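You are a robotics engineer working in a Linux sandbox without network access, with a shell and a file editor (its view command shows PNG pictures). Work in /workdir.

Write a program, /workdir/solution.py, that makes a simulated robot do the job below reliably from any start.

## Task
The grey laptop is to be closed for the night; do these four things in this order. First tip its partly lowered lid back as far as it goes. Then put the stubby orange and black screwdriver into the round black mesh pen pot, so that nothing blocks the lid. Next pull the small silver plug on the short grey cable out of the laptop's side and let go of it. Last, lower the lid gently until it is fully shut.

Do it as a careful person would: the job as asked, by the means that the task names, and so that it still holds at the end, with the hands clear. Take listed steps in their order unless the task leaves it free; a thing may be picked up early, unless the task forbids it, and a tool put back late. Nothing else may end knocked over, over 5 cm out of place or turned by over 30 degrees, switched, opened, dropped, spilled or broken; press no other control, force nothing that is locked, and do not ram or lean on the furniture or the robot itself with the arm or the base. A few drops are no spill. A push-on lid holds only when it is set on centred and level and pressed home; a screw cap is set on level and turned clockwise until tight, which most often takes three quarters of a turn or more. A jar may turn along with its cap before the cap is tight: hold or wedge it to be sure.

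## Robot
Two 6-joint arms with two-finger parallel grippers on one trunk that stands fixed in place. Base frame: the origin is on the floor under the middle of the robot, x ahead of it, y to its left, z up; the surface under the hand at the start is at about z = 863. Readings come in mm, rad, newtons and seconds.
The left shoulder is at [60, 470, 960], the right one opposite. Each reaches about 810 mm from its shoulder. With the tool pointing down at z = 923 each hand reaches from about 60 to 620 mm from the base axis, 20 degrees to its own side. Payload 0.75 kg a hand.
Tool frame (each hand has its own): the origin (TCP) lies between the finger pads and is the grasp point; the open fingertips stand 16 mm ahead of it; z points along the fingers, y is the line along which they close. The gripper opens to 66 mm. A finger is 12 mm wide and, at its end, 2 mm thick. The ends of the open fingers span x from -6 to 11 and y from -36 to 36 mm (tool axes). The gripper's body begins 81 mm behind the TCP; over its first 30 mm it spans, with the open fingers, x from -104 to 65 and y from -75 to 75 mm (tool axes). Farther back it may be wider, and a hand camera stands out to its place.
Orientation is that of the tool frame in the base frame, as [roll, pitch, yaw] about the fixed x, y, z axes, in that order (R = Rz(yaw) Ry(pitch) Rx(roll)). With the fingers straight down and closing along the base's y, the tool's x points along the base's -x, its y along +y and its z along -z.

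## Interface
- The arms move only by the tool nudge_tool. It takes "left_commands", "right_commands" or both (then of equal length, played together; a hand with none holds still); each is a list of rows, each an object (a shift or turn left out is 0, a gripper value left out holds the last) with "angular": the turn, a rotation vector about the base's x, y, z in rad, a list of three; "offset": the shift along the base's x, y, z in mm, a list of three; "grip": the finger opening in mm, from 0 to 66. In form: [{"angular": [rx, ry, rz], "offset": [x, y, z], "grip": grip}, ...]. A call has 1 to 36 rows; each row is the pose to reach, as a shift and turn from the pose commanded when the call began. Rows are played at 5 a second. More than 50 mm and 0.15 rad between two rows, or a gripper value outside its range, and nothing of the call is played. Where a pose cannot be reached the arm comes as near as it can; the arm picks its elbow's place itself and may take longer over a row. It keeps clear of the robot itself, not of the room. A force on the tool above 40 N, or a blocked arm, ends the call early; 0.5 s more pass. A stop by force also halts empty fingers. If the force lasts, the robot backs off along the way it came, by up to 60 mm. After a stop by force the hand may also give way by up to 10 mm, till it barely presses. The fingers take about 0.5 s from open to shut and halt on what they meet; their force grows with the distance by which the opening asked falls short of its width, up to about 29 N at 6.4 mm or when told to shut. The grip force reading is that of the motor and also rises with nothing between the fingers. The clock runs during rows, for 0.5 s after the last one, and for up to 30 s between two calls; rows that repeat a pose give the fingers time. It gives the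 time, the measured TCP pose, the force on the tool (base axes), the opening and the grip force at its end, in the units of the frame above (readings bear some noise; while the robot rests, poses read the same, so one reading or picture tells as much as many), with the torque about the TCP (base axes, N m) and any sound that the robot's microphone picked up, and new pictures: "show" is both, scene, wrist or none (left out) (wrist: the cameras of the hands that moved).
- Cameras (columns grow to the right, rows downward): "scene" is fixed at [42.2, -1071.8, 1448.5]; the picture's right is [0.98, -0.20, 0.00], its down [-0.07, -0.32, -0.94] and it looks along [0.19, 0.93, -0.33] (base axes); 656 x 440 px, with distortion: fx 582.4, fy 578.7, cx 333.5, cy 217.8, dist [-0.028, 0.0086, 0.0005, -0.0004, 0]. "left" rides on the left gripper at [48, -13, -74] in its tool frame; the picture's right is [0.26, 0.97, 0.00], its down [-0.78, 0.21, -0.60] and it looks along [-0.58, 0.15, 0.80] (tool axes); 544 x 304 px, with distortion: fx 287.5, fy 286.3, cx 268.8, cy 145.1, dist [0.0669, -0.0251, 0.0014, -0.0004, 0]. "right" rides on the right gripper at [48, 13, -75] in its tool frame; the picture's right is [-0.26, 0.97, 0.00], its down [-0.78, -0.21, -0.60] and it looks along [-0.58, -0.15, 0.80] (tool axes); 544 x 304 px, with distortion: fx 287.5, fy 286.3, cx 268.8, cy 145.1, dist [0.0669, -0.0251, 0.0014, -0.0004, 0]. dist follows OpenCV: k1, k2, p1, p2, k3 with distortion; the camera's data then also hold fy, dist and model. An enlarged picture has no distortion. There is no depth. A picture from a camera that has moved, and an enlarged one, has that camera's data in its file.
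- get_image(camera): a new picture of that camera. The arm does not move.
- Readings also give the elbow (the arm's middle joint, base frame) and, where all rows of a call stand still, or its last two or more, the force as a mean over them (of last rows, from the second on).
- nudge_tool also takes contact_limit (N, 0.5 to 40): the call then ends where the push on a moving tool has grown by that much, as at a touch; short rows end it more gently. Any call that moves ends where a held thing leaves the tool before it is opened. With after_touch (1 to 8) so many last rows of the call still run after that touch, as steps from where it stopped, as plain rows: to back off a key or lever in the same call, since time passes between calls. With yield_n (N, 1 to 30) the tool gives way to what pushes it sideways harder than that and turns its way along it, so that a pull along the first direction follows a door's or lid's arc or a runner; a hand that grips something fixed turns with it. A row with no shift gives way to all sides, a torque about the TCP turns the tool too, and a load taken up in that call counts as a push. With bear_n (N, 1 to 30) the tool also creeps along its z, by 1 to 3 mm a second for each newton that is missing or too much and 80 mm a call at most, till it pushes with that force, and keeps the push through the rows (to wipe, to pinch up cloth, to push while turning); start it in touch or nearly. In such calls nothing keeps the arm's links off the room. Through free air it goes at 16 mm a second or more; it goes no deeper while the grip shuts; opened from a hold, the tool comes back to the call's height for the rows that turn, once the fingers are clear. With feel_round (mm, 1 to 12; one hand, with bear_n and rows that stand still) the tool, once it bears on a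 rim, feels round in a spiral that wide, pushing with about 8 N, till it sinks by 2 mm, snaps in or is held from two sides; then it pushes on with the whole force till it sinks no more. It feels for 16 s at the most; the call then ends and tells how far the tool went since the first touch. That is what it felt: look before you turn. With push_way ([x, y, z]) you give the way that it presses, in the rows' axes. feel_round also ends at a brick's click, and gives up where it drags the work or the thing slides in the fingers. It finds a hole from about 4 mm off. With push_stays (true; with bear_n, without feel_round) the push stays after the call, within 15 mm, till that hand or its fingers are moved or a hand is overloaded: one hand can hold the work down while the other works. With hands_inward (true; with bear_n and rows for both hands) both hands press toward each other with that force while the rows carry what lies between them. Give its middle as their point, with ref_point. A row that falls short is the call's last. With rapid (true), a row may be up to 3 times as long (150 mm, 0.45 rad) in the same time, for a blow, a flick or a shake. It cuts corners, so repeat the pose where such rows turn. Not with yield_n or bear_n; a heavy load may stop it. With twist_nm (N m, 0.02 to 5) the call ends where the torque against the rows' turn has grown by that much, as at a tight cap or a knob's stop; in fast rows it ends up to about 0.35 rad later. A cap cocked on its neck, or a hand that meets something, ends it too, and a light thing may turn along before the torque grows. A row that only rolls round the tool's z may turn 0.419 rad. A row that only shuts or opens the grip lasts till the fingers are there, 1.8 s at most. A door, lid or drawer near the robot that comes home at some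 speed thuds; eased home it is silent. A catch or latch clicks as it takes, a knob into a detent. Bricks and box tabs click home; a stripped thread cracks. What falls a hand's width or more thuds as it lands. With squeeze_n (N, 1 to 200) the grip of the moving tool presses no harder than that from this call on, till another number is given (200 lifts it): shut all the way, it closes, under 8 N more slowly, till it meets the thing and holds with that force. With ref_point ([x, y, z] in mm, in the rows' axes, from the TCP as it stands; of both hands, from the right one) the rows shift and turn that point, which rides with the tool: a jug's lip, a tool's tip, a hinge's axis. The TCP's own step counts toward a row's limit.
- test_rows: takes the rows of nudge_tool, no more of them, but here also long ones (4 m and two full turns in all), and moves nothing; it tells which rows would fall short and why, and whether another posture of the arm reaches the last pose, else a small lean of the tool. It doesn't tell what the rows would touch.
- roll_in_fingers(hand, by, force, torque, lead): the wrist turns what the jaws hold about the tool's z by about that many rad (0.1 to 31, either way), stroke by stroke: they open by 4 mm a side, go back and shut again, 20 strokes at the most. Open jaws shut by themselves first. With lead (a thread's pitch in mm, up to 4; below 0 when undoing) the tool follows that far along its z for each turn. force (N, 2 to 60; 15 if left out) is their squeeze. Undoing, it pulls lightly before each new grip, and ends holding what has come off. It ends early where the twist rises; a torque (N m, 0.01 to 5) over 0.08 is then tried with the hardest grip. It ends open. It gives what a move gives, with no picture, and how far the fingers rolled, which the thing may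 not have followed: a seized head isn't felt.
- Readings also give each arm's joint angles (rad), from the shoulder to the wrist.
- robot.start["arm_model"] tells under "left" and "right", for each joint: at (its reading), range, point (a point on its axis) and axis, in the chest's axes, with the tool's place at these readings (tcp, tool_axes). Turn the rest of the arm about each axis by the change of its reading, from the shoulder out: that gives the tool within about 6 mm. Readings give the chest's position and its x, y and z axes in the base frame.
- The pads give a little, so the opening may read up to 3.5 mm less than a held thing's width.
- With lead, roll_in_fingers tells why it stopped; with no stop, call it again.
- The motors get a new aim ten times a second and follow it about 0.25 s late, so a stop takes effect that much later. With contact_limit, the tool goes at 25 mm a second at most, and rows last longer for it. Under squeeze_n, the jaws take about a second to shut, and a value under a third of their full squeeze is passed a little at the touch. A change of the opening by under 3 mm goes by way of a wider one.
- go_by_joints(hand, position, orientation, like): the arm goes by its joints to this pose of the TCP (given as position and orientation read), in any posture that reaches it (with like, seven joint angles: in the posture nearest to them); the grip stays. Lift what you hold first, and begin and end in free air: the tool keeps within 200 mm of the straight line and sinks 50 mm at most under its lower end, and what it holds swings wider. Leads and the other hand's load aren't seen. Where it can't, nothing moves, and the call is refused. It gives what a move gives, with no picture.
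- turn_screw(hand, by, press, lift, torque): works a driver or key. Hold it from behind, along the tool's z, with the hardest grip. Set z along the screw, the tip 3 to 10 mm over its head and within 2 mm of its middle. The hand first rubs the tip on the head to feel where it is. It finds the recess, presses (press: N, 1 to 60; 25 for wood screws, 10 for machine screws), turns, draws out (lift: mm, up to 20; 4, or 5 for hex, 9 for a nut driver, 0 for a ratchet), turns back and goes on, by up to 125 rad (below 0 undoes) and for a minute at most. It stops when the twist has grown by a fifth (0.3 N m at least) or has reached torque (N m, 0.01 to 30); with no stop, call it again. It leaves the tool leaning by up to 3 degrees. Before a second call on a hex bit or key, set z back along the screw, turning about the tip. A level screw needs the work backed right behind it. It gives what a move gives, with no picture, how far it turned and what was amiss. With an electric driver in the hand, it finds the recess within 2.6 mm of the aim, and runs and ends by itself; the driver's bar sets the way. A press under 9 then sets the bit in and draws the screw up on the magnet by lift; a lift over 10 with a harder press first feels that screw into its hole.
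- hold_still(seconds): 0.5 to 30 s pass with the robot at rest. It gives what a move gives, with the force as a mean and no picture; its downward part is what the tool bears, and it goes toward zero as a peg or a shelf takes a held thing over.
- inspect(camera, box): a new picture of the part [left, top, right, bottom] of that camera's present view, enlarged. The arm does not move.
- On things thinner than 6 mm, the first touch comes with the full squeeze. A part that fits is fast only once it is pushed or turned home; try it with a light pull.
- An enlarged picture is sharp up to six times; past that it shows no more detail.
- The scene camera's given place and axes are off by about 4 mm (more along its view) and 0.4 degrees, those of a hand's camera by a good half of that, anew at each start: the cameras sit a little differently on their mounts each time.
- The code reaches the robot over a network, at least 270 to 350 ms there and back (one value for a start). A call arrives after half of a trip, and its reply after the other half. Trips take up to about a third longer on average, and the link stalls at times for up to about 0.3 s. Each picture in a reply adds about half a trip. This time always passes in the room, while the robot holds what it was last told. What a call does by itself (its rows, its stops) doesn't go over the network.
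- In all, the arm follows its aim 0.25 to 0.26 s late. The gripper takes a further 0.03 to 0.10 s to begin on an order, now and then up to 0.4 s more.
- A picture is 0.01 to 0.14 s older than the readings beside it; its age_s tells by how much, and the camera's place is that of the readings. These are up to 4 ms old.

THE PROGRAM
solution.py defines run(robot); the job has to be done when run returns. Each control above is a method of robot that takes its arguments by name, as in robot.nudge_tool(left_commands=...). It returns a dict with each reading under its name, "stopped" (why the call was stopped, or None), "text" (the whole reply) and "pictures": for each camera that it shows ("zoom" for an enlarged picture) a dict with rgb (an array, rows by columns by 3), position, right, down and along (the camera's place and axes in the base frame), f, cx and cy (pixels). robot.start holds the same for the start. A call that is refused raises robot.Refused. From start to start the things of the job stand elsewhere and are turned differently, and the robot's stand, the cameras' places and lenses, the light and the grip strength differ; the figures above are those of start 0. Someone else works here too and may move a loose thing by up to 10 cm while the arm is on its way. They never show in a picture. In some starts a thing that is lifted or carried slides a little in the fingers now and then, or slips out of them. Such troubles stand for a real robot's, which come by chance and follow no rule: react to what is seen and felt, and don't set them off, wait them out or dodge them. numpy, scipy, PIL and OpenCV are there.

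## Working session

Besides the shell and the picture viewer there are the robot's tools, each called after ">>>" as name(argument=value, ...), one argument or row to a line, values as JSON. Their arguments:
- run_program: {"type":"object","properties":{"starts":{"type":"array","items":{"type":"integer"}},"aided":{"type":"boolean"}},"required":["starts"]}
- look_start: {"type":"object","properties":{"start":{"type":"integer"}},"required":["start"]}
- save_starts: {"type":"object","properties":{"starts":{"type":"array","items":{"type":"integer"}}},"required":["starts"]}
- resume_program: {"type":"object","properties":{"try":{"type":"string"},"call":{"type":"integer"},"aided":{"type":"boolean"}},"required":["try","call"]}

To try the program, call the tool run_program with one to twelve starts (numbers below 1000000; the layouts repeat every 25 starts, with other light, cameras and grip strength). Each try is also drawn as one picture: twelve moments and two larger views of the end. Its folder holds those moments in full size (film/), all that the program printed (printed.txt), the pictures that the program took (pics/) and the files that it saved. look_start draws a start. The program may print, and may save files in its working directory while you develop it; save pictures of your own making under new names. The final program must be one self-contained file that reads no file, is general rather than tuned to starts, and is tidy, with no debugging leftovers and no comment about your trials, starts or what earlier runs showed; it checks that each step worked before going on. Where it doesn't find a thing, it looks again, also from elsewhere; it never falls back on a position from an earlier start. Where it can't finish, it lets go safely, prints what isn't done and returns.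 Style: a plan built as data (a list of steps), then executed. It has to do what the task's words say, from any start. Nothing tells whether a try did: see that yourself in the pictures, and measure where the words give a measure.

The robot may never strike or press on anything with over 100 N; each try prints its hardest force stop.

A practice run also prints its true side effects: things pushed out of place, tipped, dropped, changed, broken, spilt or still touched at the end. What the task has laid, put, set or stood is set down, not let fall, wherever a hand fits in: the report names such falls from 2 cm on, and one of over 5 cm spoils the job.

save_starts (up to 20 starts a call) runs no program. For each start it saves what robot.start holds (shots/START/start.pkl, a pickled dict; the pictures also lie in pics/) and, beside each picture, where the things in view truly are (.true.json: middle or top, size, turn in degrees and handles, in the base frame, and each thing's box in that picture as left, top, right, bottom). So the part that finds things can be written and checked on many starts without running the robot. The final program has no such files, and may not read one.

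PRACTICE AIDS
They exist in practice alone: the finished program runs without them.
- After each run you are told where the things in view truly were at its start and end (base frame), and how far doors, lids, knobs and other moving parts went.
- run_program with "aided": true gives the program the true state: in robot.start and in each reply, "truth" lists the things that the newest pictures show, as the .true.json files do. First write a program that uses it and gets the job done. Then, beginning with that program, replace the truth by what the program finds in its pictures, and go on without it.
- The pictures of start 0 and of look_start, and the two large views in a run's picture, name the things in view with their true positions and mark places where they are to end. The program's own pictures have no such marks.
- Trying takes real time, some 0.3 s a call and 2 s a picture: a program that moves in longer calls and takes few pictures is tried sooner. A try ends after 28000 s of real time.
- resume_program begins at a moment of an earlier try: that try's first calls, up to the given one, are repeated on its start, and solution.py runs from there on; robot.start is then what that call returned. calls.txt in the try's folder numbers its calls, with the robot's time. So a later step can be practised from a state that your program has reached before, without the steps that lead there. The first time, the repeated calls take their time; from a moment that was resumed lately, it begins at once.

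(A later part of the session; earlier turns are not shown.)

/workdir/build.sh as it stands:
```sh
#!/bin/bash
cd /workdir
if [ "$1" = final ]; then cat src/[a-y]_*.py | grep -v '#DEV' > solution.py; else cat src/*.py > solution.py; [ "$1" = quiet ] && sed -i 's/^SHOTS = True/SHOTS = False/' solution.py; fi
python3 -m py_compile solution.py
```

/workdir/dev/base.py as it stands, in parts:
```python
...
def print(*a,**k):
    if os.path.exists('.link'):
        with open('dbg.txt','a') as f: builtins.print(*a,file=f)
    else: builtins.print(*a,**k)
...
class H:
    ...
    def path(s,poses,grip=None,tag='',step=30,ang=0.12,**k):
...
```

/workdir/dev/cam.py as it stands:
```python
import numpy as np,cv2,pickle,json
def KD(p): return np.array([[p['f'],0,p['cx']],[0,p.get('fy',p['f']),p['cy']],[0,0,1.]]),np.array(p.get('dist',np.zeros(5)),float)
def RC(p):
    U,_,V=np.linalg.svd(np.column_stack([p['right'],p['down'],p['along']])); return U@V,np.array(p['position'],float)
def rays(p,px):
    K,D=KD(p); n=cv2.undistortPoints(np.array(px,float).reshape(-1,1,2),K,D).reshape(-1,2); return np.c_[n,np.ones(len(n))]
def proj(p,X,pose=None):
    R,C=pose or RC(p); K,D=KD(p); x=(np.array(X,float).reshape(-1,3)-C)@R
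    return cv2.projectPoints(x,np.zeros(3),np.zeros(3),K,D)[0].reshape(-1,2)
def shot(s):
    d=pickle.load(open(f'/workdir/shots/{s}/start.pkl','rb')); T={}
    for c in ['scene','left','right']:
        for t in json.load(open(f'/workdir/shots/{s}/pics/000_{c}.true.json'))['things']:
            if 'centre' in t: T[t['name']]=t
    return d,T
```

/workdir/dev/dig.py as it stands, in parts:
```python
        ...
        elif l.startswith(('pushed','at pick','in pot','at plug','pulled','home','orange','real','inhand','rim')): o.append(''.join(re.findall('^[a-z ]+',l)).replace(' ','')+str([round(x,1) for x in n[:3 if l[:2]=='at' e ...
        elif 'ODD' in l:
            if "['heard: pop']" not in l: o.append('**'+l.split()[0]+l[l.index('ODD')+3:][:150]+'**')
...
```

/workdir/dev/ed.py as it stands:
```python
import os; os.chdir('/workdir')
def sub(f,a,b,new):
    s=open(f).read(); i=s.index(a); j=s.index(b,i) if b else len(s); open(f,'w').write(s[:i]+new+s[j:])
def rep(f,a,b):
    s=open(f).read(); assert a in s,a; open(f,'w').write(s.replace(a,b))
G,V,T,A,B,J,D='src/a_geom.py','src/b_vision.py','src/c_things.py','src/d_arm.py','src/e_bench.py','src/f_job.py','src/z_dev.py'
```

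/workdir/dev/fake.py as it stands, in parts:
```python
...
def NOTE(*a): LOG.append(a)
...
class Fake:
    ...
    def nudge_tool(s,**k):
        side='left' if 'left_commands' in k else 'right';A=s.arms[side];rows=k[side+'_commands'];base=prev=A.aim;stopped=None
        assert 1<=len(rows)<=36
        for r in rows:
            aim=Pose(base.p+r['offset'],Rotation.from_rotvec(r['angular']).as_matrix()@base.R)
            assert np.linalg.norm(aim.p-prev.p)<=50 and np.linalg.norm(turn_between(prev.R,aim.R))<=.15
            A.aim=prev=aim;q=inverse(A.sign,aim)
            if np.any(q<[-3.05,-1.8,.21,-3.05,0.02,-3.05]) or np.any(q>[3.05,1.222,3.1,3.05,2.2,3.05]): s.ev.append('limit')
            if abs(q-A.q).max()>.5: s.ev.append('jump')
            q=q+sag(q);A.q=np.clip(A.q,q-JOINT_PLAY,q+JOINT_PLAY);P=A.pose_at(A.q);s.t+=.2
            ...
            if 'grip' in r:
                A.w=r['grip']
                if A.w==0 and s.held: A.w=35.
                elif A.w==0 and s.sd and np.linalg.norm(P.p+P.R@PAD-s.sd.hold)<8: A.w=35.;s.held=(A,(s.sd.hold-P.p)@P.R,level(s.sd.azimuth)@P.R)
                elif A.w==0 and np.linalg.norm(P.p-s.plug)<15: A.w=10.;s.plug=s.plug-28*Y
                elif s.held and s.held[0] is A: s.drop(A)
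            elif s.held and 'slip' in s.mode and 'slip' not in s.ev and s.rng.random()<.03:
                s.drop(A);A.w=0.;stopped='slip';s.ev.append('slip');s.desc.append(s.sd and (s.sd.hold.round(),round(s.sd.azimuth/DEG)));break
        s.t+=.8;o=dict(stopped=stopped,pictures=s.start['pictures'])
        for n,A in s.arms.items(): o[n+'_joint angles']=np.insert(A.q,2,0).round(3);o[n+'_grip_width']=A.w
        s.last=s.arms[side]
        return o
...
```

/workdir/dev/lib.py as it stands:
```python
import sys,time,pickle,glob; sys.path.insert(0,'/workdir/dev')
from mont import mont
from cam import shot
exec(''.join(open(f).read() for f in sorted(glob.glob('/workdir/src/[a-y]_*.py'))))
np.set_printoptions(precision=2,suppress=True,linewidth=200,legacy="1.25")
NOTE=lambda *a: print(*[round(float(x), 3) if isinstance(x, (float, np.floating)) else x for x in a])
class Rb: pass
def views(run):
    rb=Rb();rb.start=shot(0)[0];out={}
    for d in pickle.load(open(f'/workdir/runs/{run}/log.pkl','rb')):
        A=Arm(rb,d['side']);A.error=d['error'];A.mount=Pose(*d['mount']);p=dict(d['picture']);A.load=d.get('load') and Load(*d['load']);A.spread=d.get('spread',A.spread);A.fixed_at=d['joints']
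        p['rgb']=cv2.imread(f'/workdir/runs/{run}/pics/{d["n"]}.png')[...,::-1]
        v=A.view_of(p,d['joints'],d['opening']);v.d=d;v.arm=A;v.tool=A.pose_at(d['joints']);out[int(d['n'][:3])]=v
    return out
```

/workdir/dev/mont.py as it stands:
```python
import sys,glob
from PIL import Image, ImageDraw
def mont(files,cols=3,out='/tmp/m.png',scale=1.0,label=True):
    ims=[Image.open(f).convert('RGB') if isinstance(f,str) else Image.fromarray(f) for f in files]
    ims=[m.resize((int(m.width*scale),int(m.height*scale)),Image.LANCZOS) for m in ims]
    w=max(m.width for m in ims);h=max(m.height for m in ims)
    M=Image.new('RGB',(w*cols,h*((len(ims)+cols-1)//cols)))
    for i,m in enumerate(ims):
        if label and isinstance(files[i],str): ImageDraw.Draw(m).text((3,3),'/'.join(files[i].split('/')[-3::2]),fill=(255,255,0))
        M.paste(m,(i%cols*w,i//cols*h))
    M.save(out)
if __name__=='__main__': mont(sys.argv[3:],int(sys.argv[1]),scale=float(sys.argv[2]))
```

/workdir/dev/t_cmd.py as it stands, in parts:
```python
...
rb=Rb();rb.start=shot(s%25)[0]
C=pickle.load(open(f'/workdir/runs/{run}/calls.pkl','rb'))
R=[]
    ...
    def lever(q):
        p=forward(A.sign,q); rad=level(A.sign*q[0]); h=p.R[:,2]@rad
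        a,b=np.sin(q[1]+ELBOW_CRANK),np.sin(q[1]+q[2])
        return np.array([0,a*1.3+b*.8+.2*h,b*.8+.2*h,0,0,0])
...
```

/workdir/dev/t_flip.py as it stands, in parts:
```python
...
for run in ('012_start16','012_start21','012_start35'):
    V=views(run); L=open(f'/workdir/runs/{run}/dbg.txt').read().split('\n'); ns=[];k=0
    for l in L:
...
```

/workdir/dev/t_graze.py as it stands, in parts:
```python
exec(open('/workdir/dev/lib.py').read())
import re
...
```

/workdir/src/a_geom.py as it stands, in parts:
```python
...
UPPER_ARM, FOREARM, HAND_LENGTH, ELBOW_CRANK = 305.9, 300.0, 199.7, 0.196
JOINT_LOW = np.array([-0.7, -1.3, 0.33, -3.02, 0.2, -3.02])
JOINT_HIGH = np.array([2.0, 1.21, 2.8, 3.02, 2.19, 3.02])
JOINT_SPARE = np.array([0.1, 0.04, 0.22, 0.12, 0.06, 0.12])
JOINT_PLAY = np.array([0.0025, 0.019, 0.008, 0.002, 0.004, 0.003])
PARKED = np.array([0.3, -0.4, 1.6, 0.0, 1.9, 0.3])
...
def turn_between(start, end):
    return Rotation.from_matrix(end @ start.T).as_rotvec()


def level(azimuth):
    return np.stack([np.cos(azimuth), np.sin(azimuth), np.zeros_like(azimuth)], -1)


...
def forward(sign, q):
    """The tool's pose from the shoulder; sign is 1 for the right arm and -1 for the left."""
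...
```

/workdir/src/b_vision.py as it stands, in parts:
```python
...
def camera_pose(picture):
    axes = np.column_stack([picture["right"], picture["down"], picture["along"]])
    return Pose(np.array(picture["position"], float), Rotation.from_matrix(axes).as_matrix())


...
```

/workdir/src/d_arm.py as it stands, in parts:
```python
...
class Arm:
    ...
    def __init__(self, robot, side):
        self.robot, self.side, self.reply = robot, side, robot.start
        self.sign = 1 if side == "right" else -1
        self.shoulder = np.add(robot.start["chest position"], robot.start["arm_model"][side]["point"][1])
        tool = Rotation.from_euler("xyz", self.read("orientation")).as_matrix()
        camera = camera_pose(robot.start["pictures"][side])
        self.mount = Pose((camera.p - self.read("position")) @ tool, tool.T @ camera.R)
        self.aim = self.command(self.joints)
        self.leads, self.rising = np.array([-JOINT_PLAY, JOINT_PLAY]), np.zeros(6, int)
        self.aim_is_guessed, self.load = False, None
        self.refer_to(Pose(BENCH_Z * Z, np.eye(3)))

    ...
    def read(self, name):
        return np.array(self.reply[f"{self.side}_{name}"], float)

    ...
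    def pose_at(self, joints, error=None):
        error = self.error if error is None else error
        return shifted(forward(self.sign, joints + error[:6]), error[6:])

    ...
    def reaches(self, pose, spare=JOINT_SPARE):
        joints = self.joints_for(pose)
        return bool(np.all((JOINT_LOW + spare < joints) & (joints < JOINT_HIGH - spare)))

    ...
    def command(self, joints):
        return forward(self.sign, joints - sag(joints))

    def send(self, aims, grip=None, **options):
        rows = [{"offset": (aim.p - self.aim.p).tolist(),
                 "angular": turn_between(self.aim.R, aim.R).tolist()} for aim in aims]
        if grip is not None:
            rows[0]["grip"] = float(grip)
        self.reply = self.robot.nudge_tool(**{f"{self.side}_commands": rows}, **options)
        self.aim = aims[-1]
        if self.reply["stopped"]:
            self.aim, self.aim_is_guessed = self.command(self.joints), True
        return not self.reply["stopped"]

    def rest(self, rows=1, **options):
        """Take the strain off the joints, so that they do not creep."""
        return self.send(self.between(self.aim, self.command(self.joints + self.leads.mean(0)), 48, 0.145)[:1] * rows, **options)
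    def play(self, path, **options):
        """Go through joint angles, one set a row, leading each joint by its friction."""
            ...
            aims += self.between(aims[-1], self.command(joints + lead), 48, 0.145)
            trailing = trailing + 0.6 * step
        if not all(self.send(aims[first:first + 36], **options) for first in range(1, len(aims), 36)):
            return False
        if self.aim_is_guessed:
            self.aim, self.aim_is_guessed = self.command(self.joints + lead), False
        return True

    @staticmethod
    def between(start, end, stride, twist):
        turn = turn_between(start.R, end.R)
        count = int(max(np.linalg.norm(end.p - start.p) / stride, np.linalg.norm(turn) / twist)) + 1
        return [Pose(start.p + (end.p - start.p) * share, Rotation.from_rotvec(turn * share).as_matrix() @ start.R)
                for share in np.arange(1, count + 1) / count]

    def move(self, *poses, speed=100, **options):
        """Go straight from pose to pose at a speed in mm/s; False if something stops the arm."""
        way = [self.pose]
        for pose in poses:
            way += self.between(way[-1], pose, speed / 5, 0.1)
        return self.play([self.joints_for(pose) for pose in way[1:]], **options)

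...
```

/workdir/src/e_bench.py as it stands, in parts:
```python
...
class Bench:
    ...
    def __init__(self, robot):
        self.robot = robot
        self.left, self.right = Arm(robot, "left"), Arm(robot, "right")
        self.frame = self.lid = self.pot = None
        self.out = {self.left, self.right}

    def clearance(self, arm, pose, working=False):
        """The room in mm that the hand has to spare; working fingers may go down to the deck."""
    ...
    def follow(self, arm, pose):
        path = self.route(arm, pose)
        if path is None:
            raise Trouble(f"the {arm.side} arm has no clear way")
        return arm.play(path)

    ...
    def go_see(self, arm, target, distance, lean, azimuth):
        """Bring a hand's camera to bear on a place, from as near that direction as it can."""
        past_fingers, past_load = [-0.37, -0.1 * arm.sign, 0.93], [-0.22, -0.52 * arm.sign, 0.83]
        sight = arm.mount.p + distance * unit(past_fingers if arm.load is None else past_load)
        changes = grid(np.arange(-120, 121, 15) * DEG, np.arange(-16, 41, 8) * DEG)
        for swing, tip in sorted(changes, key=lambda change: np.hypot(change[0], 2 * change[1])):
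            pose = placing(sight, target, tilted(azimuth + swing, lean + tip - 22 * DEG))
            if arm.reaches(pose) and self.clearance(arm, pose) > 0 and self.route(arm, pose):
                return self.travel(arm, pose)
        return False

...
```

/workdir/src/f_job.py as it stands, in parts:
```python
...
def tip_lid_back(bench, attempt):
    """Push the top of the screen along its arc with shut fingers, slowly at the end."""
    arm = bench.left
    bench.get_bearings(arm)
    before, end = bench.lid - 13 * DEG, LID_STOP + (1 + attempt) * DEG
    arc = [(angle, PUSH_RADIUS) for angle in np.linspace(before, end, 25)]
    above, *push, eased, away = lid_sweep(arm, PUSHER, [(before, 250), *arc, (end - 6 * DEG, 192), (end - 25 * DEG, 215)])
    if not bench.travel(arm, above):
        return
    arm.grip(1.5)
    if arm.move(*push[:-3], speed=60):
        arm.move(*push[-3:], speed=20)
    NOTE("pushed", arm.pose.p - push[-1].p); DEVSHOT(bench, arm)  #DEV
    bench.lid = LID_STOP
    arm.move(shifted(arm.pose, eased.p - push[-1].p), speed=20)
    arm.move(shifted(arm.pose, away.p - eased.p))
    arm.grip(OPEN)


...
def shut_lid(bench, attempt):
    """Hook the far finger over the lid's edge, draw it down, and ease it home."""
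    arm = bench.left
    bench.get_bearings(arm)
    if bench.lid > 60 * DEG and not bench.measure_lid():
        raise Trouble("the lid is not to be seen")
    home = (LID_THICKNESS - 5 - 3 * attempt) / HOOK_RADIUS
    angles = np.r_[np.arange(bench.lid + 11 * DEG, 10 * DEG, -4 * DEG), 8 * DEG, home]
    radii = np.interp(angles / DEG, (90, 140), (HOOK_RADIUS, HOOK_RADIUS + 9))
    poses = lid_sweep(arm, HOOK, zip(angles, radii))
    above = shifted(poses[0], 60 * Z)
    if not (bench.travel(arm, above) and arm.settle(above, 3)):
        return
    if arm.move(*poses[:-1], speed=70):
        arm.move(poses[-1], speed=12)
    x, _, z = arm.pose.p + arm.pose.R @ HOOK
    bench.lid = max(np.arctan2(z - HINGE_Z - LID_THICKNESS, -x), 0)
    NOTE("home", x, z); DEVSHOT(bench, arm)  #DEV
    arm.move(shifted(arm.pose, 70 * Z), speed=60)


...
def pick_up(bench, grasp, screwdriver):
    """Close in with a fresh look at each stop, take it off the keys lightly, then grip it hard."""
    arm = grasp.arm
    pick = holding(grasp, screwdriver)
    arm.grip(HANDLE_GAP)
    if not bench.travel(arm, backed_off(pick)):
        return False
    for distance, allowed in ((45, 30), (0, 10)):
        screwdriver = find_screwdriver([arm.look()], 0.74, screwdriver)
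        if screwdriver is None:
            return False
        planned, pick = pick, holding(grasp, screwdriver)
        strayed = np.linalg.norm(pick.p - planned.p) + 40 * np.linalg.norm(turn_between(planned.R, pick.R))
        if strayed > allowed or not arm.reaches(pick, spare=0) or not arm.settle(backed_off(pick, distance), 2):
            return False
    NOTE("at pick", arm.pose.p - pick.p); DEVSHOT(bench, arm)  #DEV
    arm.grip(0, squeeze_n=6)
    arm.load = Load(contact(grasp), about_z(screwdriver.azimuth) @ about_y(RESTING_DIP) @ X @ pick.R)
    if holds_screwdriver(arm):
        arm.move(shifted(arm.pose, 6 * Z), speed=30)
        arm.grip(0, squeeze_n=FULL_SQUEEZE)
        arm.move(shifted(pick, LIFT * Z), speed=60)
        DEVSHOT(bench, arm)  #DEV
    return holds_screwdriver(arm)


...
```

```bash
cd /workdir && grep -ho "ODD.*" runs/01[23]*/dbg.txt | sed 's/[0-9.]\+/N/g' | cut -c1-170 | sort | uniq -c | sort -rn | head -12; cat > /tmp/e.py <<'EOF'
exec(open('dev/ed.py').read())
rep(A,'''        if self.reply["stopped"]:
            self.aim, self.aim_is_guessed = self.command(self.joints), True
''','''        if self.reply["stopped"]:
            self.other.aim = forward(self.other.sign, self.other.joints)
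        if self.reply["stopped"] or "short by" in self.reply["text"]:
            self.aim, self.aim_is_guessed = self.command(self.joints), True
        self.other.reply = self.reply
''')
rep(A,'self.aim_is_guessed, self.load = False, None','self.aim_is_guessed, self.load, self.other = False, None, None')
rep(A,'''    @staticmethod
    def between''','''    def arrive(self, path):
        """Play a path in free air; where the hand ends far off, take the aim anew and close the gap."""
        if not self.play(path):
            return False
        end = self.pose_at(path[-1])
        NOTE("  arrival", distance_apart(self.pose, end, 200))  #DEV
        if distance_apart(self.pose, end, 200) < 22:
            return True
        self.aim = self.command(self.joints + self.rising.choose(self.leads))
        return self.move(end)

    @staticmethod
    def between''')
rep(G,'def level(azimuth):','''def distance_apart(first, second, lever):
    """How far two poses differ, in mm; their turn counts at the end of a lever."""
    return np.linalg.norm(first.p - second.p) + lever * np.linalg.norm(turn_between(first.R, second.R))


def level(azimuth):''')
rep(J,'np.linalg.norm(pick.p - planned.p) + 40 * np.linalg.norm(turn_between(planned.R, pick.R))\n        if strayed > allowed or','distance_apart(pick, planned, 40) > allowed\n        if strayed or')
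rep(B,'        return arm.play(path)','        return arm.arrive(path)')
rep(B,'''        self.frame = self.lid = self.pot = None
''','''        self.left.other, self.right.other = self.right, self.left
        self.frame = self.lid = self.pot = None
''')
rep(B,'if arm.reaches(pose) and self.clearance(arm, pose) > 0 and self.route','if arm.reaches(pose, AMPLE_SPARE) and self.clearance(arm, pose) > 0 and self.route')
rep(G,'JOINT_LOW = np.array([-0.7, -1.3, 0.33,','JOINT_LOW = np.array([-0.7, -1.3, 0.33,')
rep(G,'JOINT_PLAY =','AMPLE_SPARE = np.array([0.1, 0.04, 0.34, 0.12, 0.08, 0.12])\nJOINT_PLAY =')
rep('dev/fake.py',"o=dict(stopped=stopped,","o=dict(text='',stopped=stopped,")
rep('dev/dig.py',"        elif 'ODD' in l:","        elif l.startswith('arrival'): o+=['ARR%.0f'%n[0]]*(n[0]>16)\n        elif 'ODD' in l:")
EOF
python3 /tmp/e.py; ./build.sh quiet; export OMP_NUM_THREADS=1; python3 dev/fake.py 90 none; python3 - <<'EOF'
import pickle,glob,numpy as np
for d in sorted(glob.glob('/workdir/runs/01[123]*')):
    C=pickle.load(open(d+'/calls.pkl','rb'))
    print(d[-5:],*[ '%s%.2f@%d'%(s[0],*min((c['joint angles'][3],c['n']) for c in C if c['side']==s)) for s in('left','right')],end='; ')
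EOF
```

```text
     29 ODD ['right hand out of reach, approached as far as the arm can: row N (row N: the arm is stretched; short by N mm and N rad)']
     19 ODD ['heard: pop']
      4 ODD ['heard: click']
      2 ODD ['stopped in row N (right hand): the held thing left the tool; the commanded pose is now the measured one']
      2 ODD ['stopped in row N (left hand): the held thing left the tool; the commanded pose is now the measured one']
      2 ODD ['heard: thud']
      1 ODD ['left hand out of reach, approached as far as the arm can: row N (row N: the arm would meet the other arm; short by N mm and N rad)']
      1 ODD ['heard: click, click, click']
      1 ODD ['heard: click, click']
90 (True, (), (), (), 0)
time [179.  230.2 283. ]
art11 l0.57@136 r0.59@60; art13 l1.03@8 r0.62@38; art14 l0.98@98 r0.56@68; tart5 l0.91@8 r0.63@41; tart6 l0.94@8 r0.83@36; tart7 l0.98@40 r0.88@105; tart8 l0.72@106 r1.04@71; tart9 l0.98@8 r0.64@39; art15 l0.72@95 r1.04@60; art16 l0.82@286 r0.71@65; art18 l0.87@8 r0.78@85; art19 l0.74@8 r0.39@44; art20 l1.19@8 r0.55@101; art21 l0.93@12 r0.56@40; art22 l0.84@7 r0.52@57; art23 l0.75@8 r0.71@60; art24 l0.96@7 r0.56@53; art26 l1.00@8 r0.74@81; art28 l1.29@7 r0.62@34; art35 l0.89@69 r0.55@318; rt100 l0.85@8 r0.60@67; rt101 l0.96@8 r0.72@64; rt102 l1.24@7 r0.59@39; rt103 l1.26@7 r0.65@33; rt104 l0.94@8 r0.52@39; rt105 l1.00@8 r0.70@39; art16 l0.67@55 r0.22@145; art21 l0.79@114 r0.65@58; art24 l0.95@8 r0.47@79; art35 l1.28@89 r0.54@38; 
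```

```bash
cd /workdir && grep -B3 -H "thud\|click, click, click" runs/01[23]*/dbg.txt | cut -c6-140
```

```text
012_start15/dbg.txt-   #42 94.7 r 2 [-105.9  -27.1   37.8] w 49.0 F [7.0, 13.0, -5.3] 
012_start15/dbg.txt-at pick [1.42 1.03 0.52]
012_start15/dbg.txt-   #43 96.1 r 3 [-106.2  -28.4   37.3] w 36.2 F [-1.0, -1.2, -0.4] 
012_start15/dbg.txt:   #44 97.6 r 3 [-107.7  -30.3   39.6] w 36.2 F [-0.8, -0.9, -9.7] ODD ['heard: click, click, click']

012_start19/dbg.txt-   #126 262.4 l 2 [121.5  86.5 215.8] w 65.9 F [5.2, -2.5, 3.6] 
012_start19/dbg.txt-   #127 270.4 l 36 [-212.2   79.    86.2] w 65.9 F [2.4, -1.8, 7.1] 
012_start19/dbg.txt-   #128 272.0 l 4 [-218.5   79.    55.3] w 65.9 F [2.4, -1.6, 7.1] 
012_start19/dbg.txt:   #129 275.3 l 12 [-219.9   77.8   36.6] w 65.9 F [0.6, -1.0, 13.9] ODD ['heard: thud']

013_start21/dbg.txt-   #115 239.6 l 2 [120.3  85.5 214.6] w 65.5 F [-0.2, -0.4, 1.7] 
013_start21/dbg.txt-   #116 247.7 l 36 [-212.1   80.4   84.7] w 65.5 F [1.7, -1.4, 6.0] 
013_start21/dbg.txt-   #117 249.4 l 4 [-219.4   80.1   55.8] w 65.5 F [2.5, -1.5, 6.0] 
013_start21/dbg.txt:   #118 252.6 l 12 [-221.6   78.2   34.8] w 65.5 F [1.3, -2.8, 13.2] ODD ['heard: thud']
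```

```bash
cd /workdir && cat > /tmp/t.py <<'EOF'
exec(open('/workdir/dev/lib.py').read())
import re
np.set_printoptions(precision=1)
for run in ['012_start19','013_start21','012_start22','012_start23','013_start35','013_start101']:
    C=pickle.load(open(f'/workdir/runs/{run}/calls.pkl','rb'));T=open(f'/workdir/runs/{run}/dbg.txt').read()
    m=re.search(r'#(\d+)[^\n]*\nhome (.*)',T);n=int(m.group(1));i=[c['n'] for c in C].index(n);c=C[i]
    o=np.array([[0,0,0]]+[r['offset'] for r in c['k']['left_commands']])
    print(run,m.group(2),'dz',np.diff(o[:,2]),'moved',c['position']-C[i-1]['position'],np.delete(c['joint angles']-C[i-1]['joint angles'],2)*1000)
EOF
python3 /tmp/t.py; grep -n "^ *11[6-9]" runs/013_start21/calls.txt | cut -c1-150
```

```text
012_start19 -186.903 19.22 dz [-4.6 -2.2 -2.2 -2.2 -2.2 -2.2 -2.2 -2.2 -2.2 -2.2 -2.2  0. ] moved [ -0.2  -1.7 -19.2] [  4.  35.  16.   0. -44.   6.]
013_start21 -188.616 17.369 dz [-4.1 -2.3 -2.3 -2.3 -2.3 -2.3 -2.3 -2.3 -2.3 -2.3 -2.3 -0. ] moved [ -2.   -2.7 -20. ] [  4.  37.  15.   2. -45.  -2.]
012_start22 -188.326 17.916 dz [-2.  -2.2 -2.2 -2.2 -2.3 -2.3 -2.3 -2.3 -2.3 -2.3 -2.3 -2.3  0. ] moved [ -1.7  -1.2 -23.4] [  9.  42.  19. -14. -48.  14.]
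012_start23 -186.619 19.124 dz [-5.  -2.2 -2.2 -2.2 -2.2 -2.2 -2.2 -2.2 -2.2 -2.2 -2.2  0. ] moved [ -0.3  -3.  -18.4] [  7.  35.  16.  -9. -52.  16.]
013_start35 -187.062 19.468 dz [-7.  -2.2 -2.2 -2.2 -2.2 -2.2 -2.2 -2.2 -2.2 -2.2  0. ] moved [  0.6  -3.6 -16.5] [  4.  38.  16.   0. -59.   7.]
013_start101 -188.414 18.063 dz [-5.3 -2.4 -2.4 -2.4 -2.4 -2.4 -2.4 -2.4 -2.4 -2.4 -0. ] moved [ -1.1  -2.2 -19.1] [  4.  38.  16.   3. -47.  -5.]
116:116 247.7 s nudge_tool
117:117 249.4 s nudge_tool
118:118 252.6 s nudge_tool
119:119 254.9 s nudge_tool
```

```bash
cd /workdir && cat > solution.py <<'EOF'
import numpy as np
def run(robot):
    z=robot.start["left_position"][2];o=[]
    for dz,n in [(12,6)]+[(1.5,3)]*12:
        r=robot.nudge_tool(left_commands=[{"offset":[0,0,-dz*(k+1)/n]} for k in range(n)])
        o.append("%.1f/%.0f%s"%(r["left_position"][2]-z,r["left_wrist_force"][2],"".join(l for l in r["text"].split("\n") if "heard" in l)))
    print(*o)
EOF
```

```text
(no output)
```

>>> resume_program(
  try="013_start21",
  call=117,
)

```text
start 21: the program ran to its end; ended at 269 s after 13 calls; force stops 0; side effects: laptop lid is still touched; picture: runs/014_start21/film.png
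truly, at the start (base frame, mm): laptop lid middle [475.0, 3.0, 975.0], turned to 70.0 degrees (shut 0.0, open 130.0); stubby screwdriver middle [411.0, -121.0, 892.0], turned -141.0 degrees; pen pot top [325.0, -223.0, 867.0], turned -90.0 degrees; silver adapter plug middle [530.0, -153.0, 870.0], turned 23.0 degrees; pen pot middle [325.0, -223.0, 912.0], turned -90.0 degrees; rear white controller jumper wire middle [372.0, -342.0, 933.0]; grey ground jumper wire middle [387.0, -336.0, 931.0]; brown header bridge wire middle [320.0, -287.0, 899.0]; front white controller jumper wire middle [371.0, -346.0, 925.0]; red supply jumper wire middle [376.0, -350.0, 926.0]; front blue controller jumper wire middle [382.0, -351.0, 927.0]; orange hook clip jumper wire middle [322.0, -316.0, 899.0]; orange signal jumper wire middle [388.0, -344.0, 922.0]; green controller jumper wire middle [395.0, -333.0, 919.0]; violet controller jumper wire middle [403.0, -324.0, 916.0]; teal controller jumper wire middle [373.0, -356.0, 920.0]
truly, at the end (base frame, mm): laptop lid middle [410.0, -24.0, 880.0], turned to -0.0 degrees (shut 0.0, open 130.0); stubby screwdriver middle [328.0, -218.0, 906.0], turned 57.0 degrees; silver adapter plug middle [543.0, -177.0, 867.0], turned 21.0 degrees; grey laptop middle [405.0, -26.0, 869.0], turned -67.0 degrees; tab key middle [400.0, 105.0, 876.0], slid to -0.0 (shut 0.0, open 1.0); backtick key middle [414.0, 117.0, 876.0], slid to -0.0 (shut 0.0, open 1.0); f1 key middle [441.0, 97.0, 877.0], slid to -0.0 (shut 0.0, open 1.0); esc key middle [432.0, 119.0, 876.0], slid to -0.0 (shut 0.0, open 1.0); pen pot middle [325.0, -223.0, 912.0], turned -90.0 degrees; mint wrapper middle [429.0, -200.0, 865.0], turned -60.0 degrees; purple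 link wire middle [343.0, -386.0, 922.0]; orange link wire middle [356.0, -392.0, 924.0]; ring mint middle [404.0, -225.0, 866.0], turned -50.0 degrees; rear white controller jumper wire middle [372.0, -342.0, 933.0]; tall yellow link wire middle [372.0, -379.0, 924.0]; ring mint middle [388.0, -244.0, 866.0], turned -90.0 degrees
truly, parts that move: laptop lid turns from 0 (shut) to 130 (open) degrees: 70 at the start, -0 to 130 on the way, -0 at the end; menu key slides from 0 (shut) to 1 (open) mm: -0 at the start, -0 to -0 on the way, -0 at the end; left alt key slides from 0 (shut) to 1 (open) mm: -0 at the start, -0 to -0 on the way, -0 at the end; x key slides from 0 (shut) to 1 (open) mm: -0 at the start, -0 to -0 on the way, -0 at the end; c key slides from 0 (shut) to 1 (open) mm: -0 at the start, -0 to -0 on the way, -0 at the end; space key slides from 0 (shut) to 1 (open) mm: -0 at the start, -0 to -0 on the way, -0 at the end; left ctrl key slides from 0 (shut) to 1 (open) mm: -0 at the start, -0 to -0 on the way, -0 at the end; z key slides from 0 (shut) to 1 (open) mm: -0 at the start, -0 to -0 on the way, -0 at the end
-12.3/7 -14.3/6 -15.6/7 -16.5/6 -18.5/6 -19.5/8 -20.3/8 -20.3/10 -20.5/13 -20.5/14 -20.5/14 -20.5/15 -20.6/16
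```

```bash
cd /workdir && cat > /tmp/e.py <<'EOF'
exec(open('dev/ed.py').read())
rep(J,'arm.move(poses[-1], speed=12)','arm.move(poses[-1], speed=3)')
rep(J,'arm.move(*push[-3:], speed=20)','arm.move(*push[-3:], speed=12)')
EOF
python3 /tmp/e.py; ./build.sh quiet
```

```text
(no output)
```

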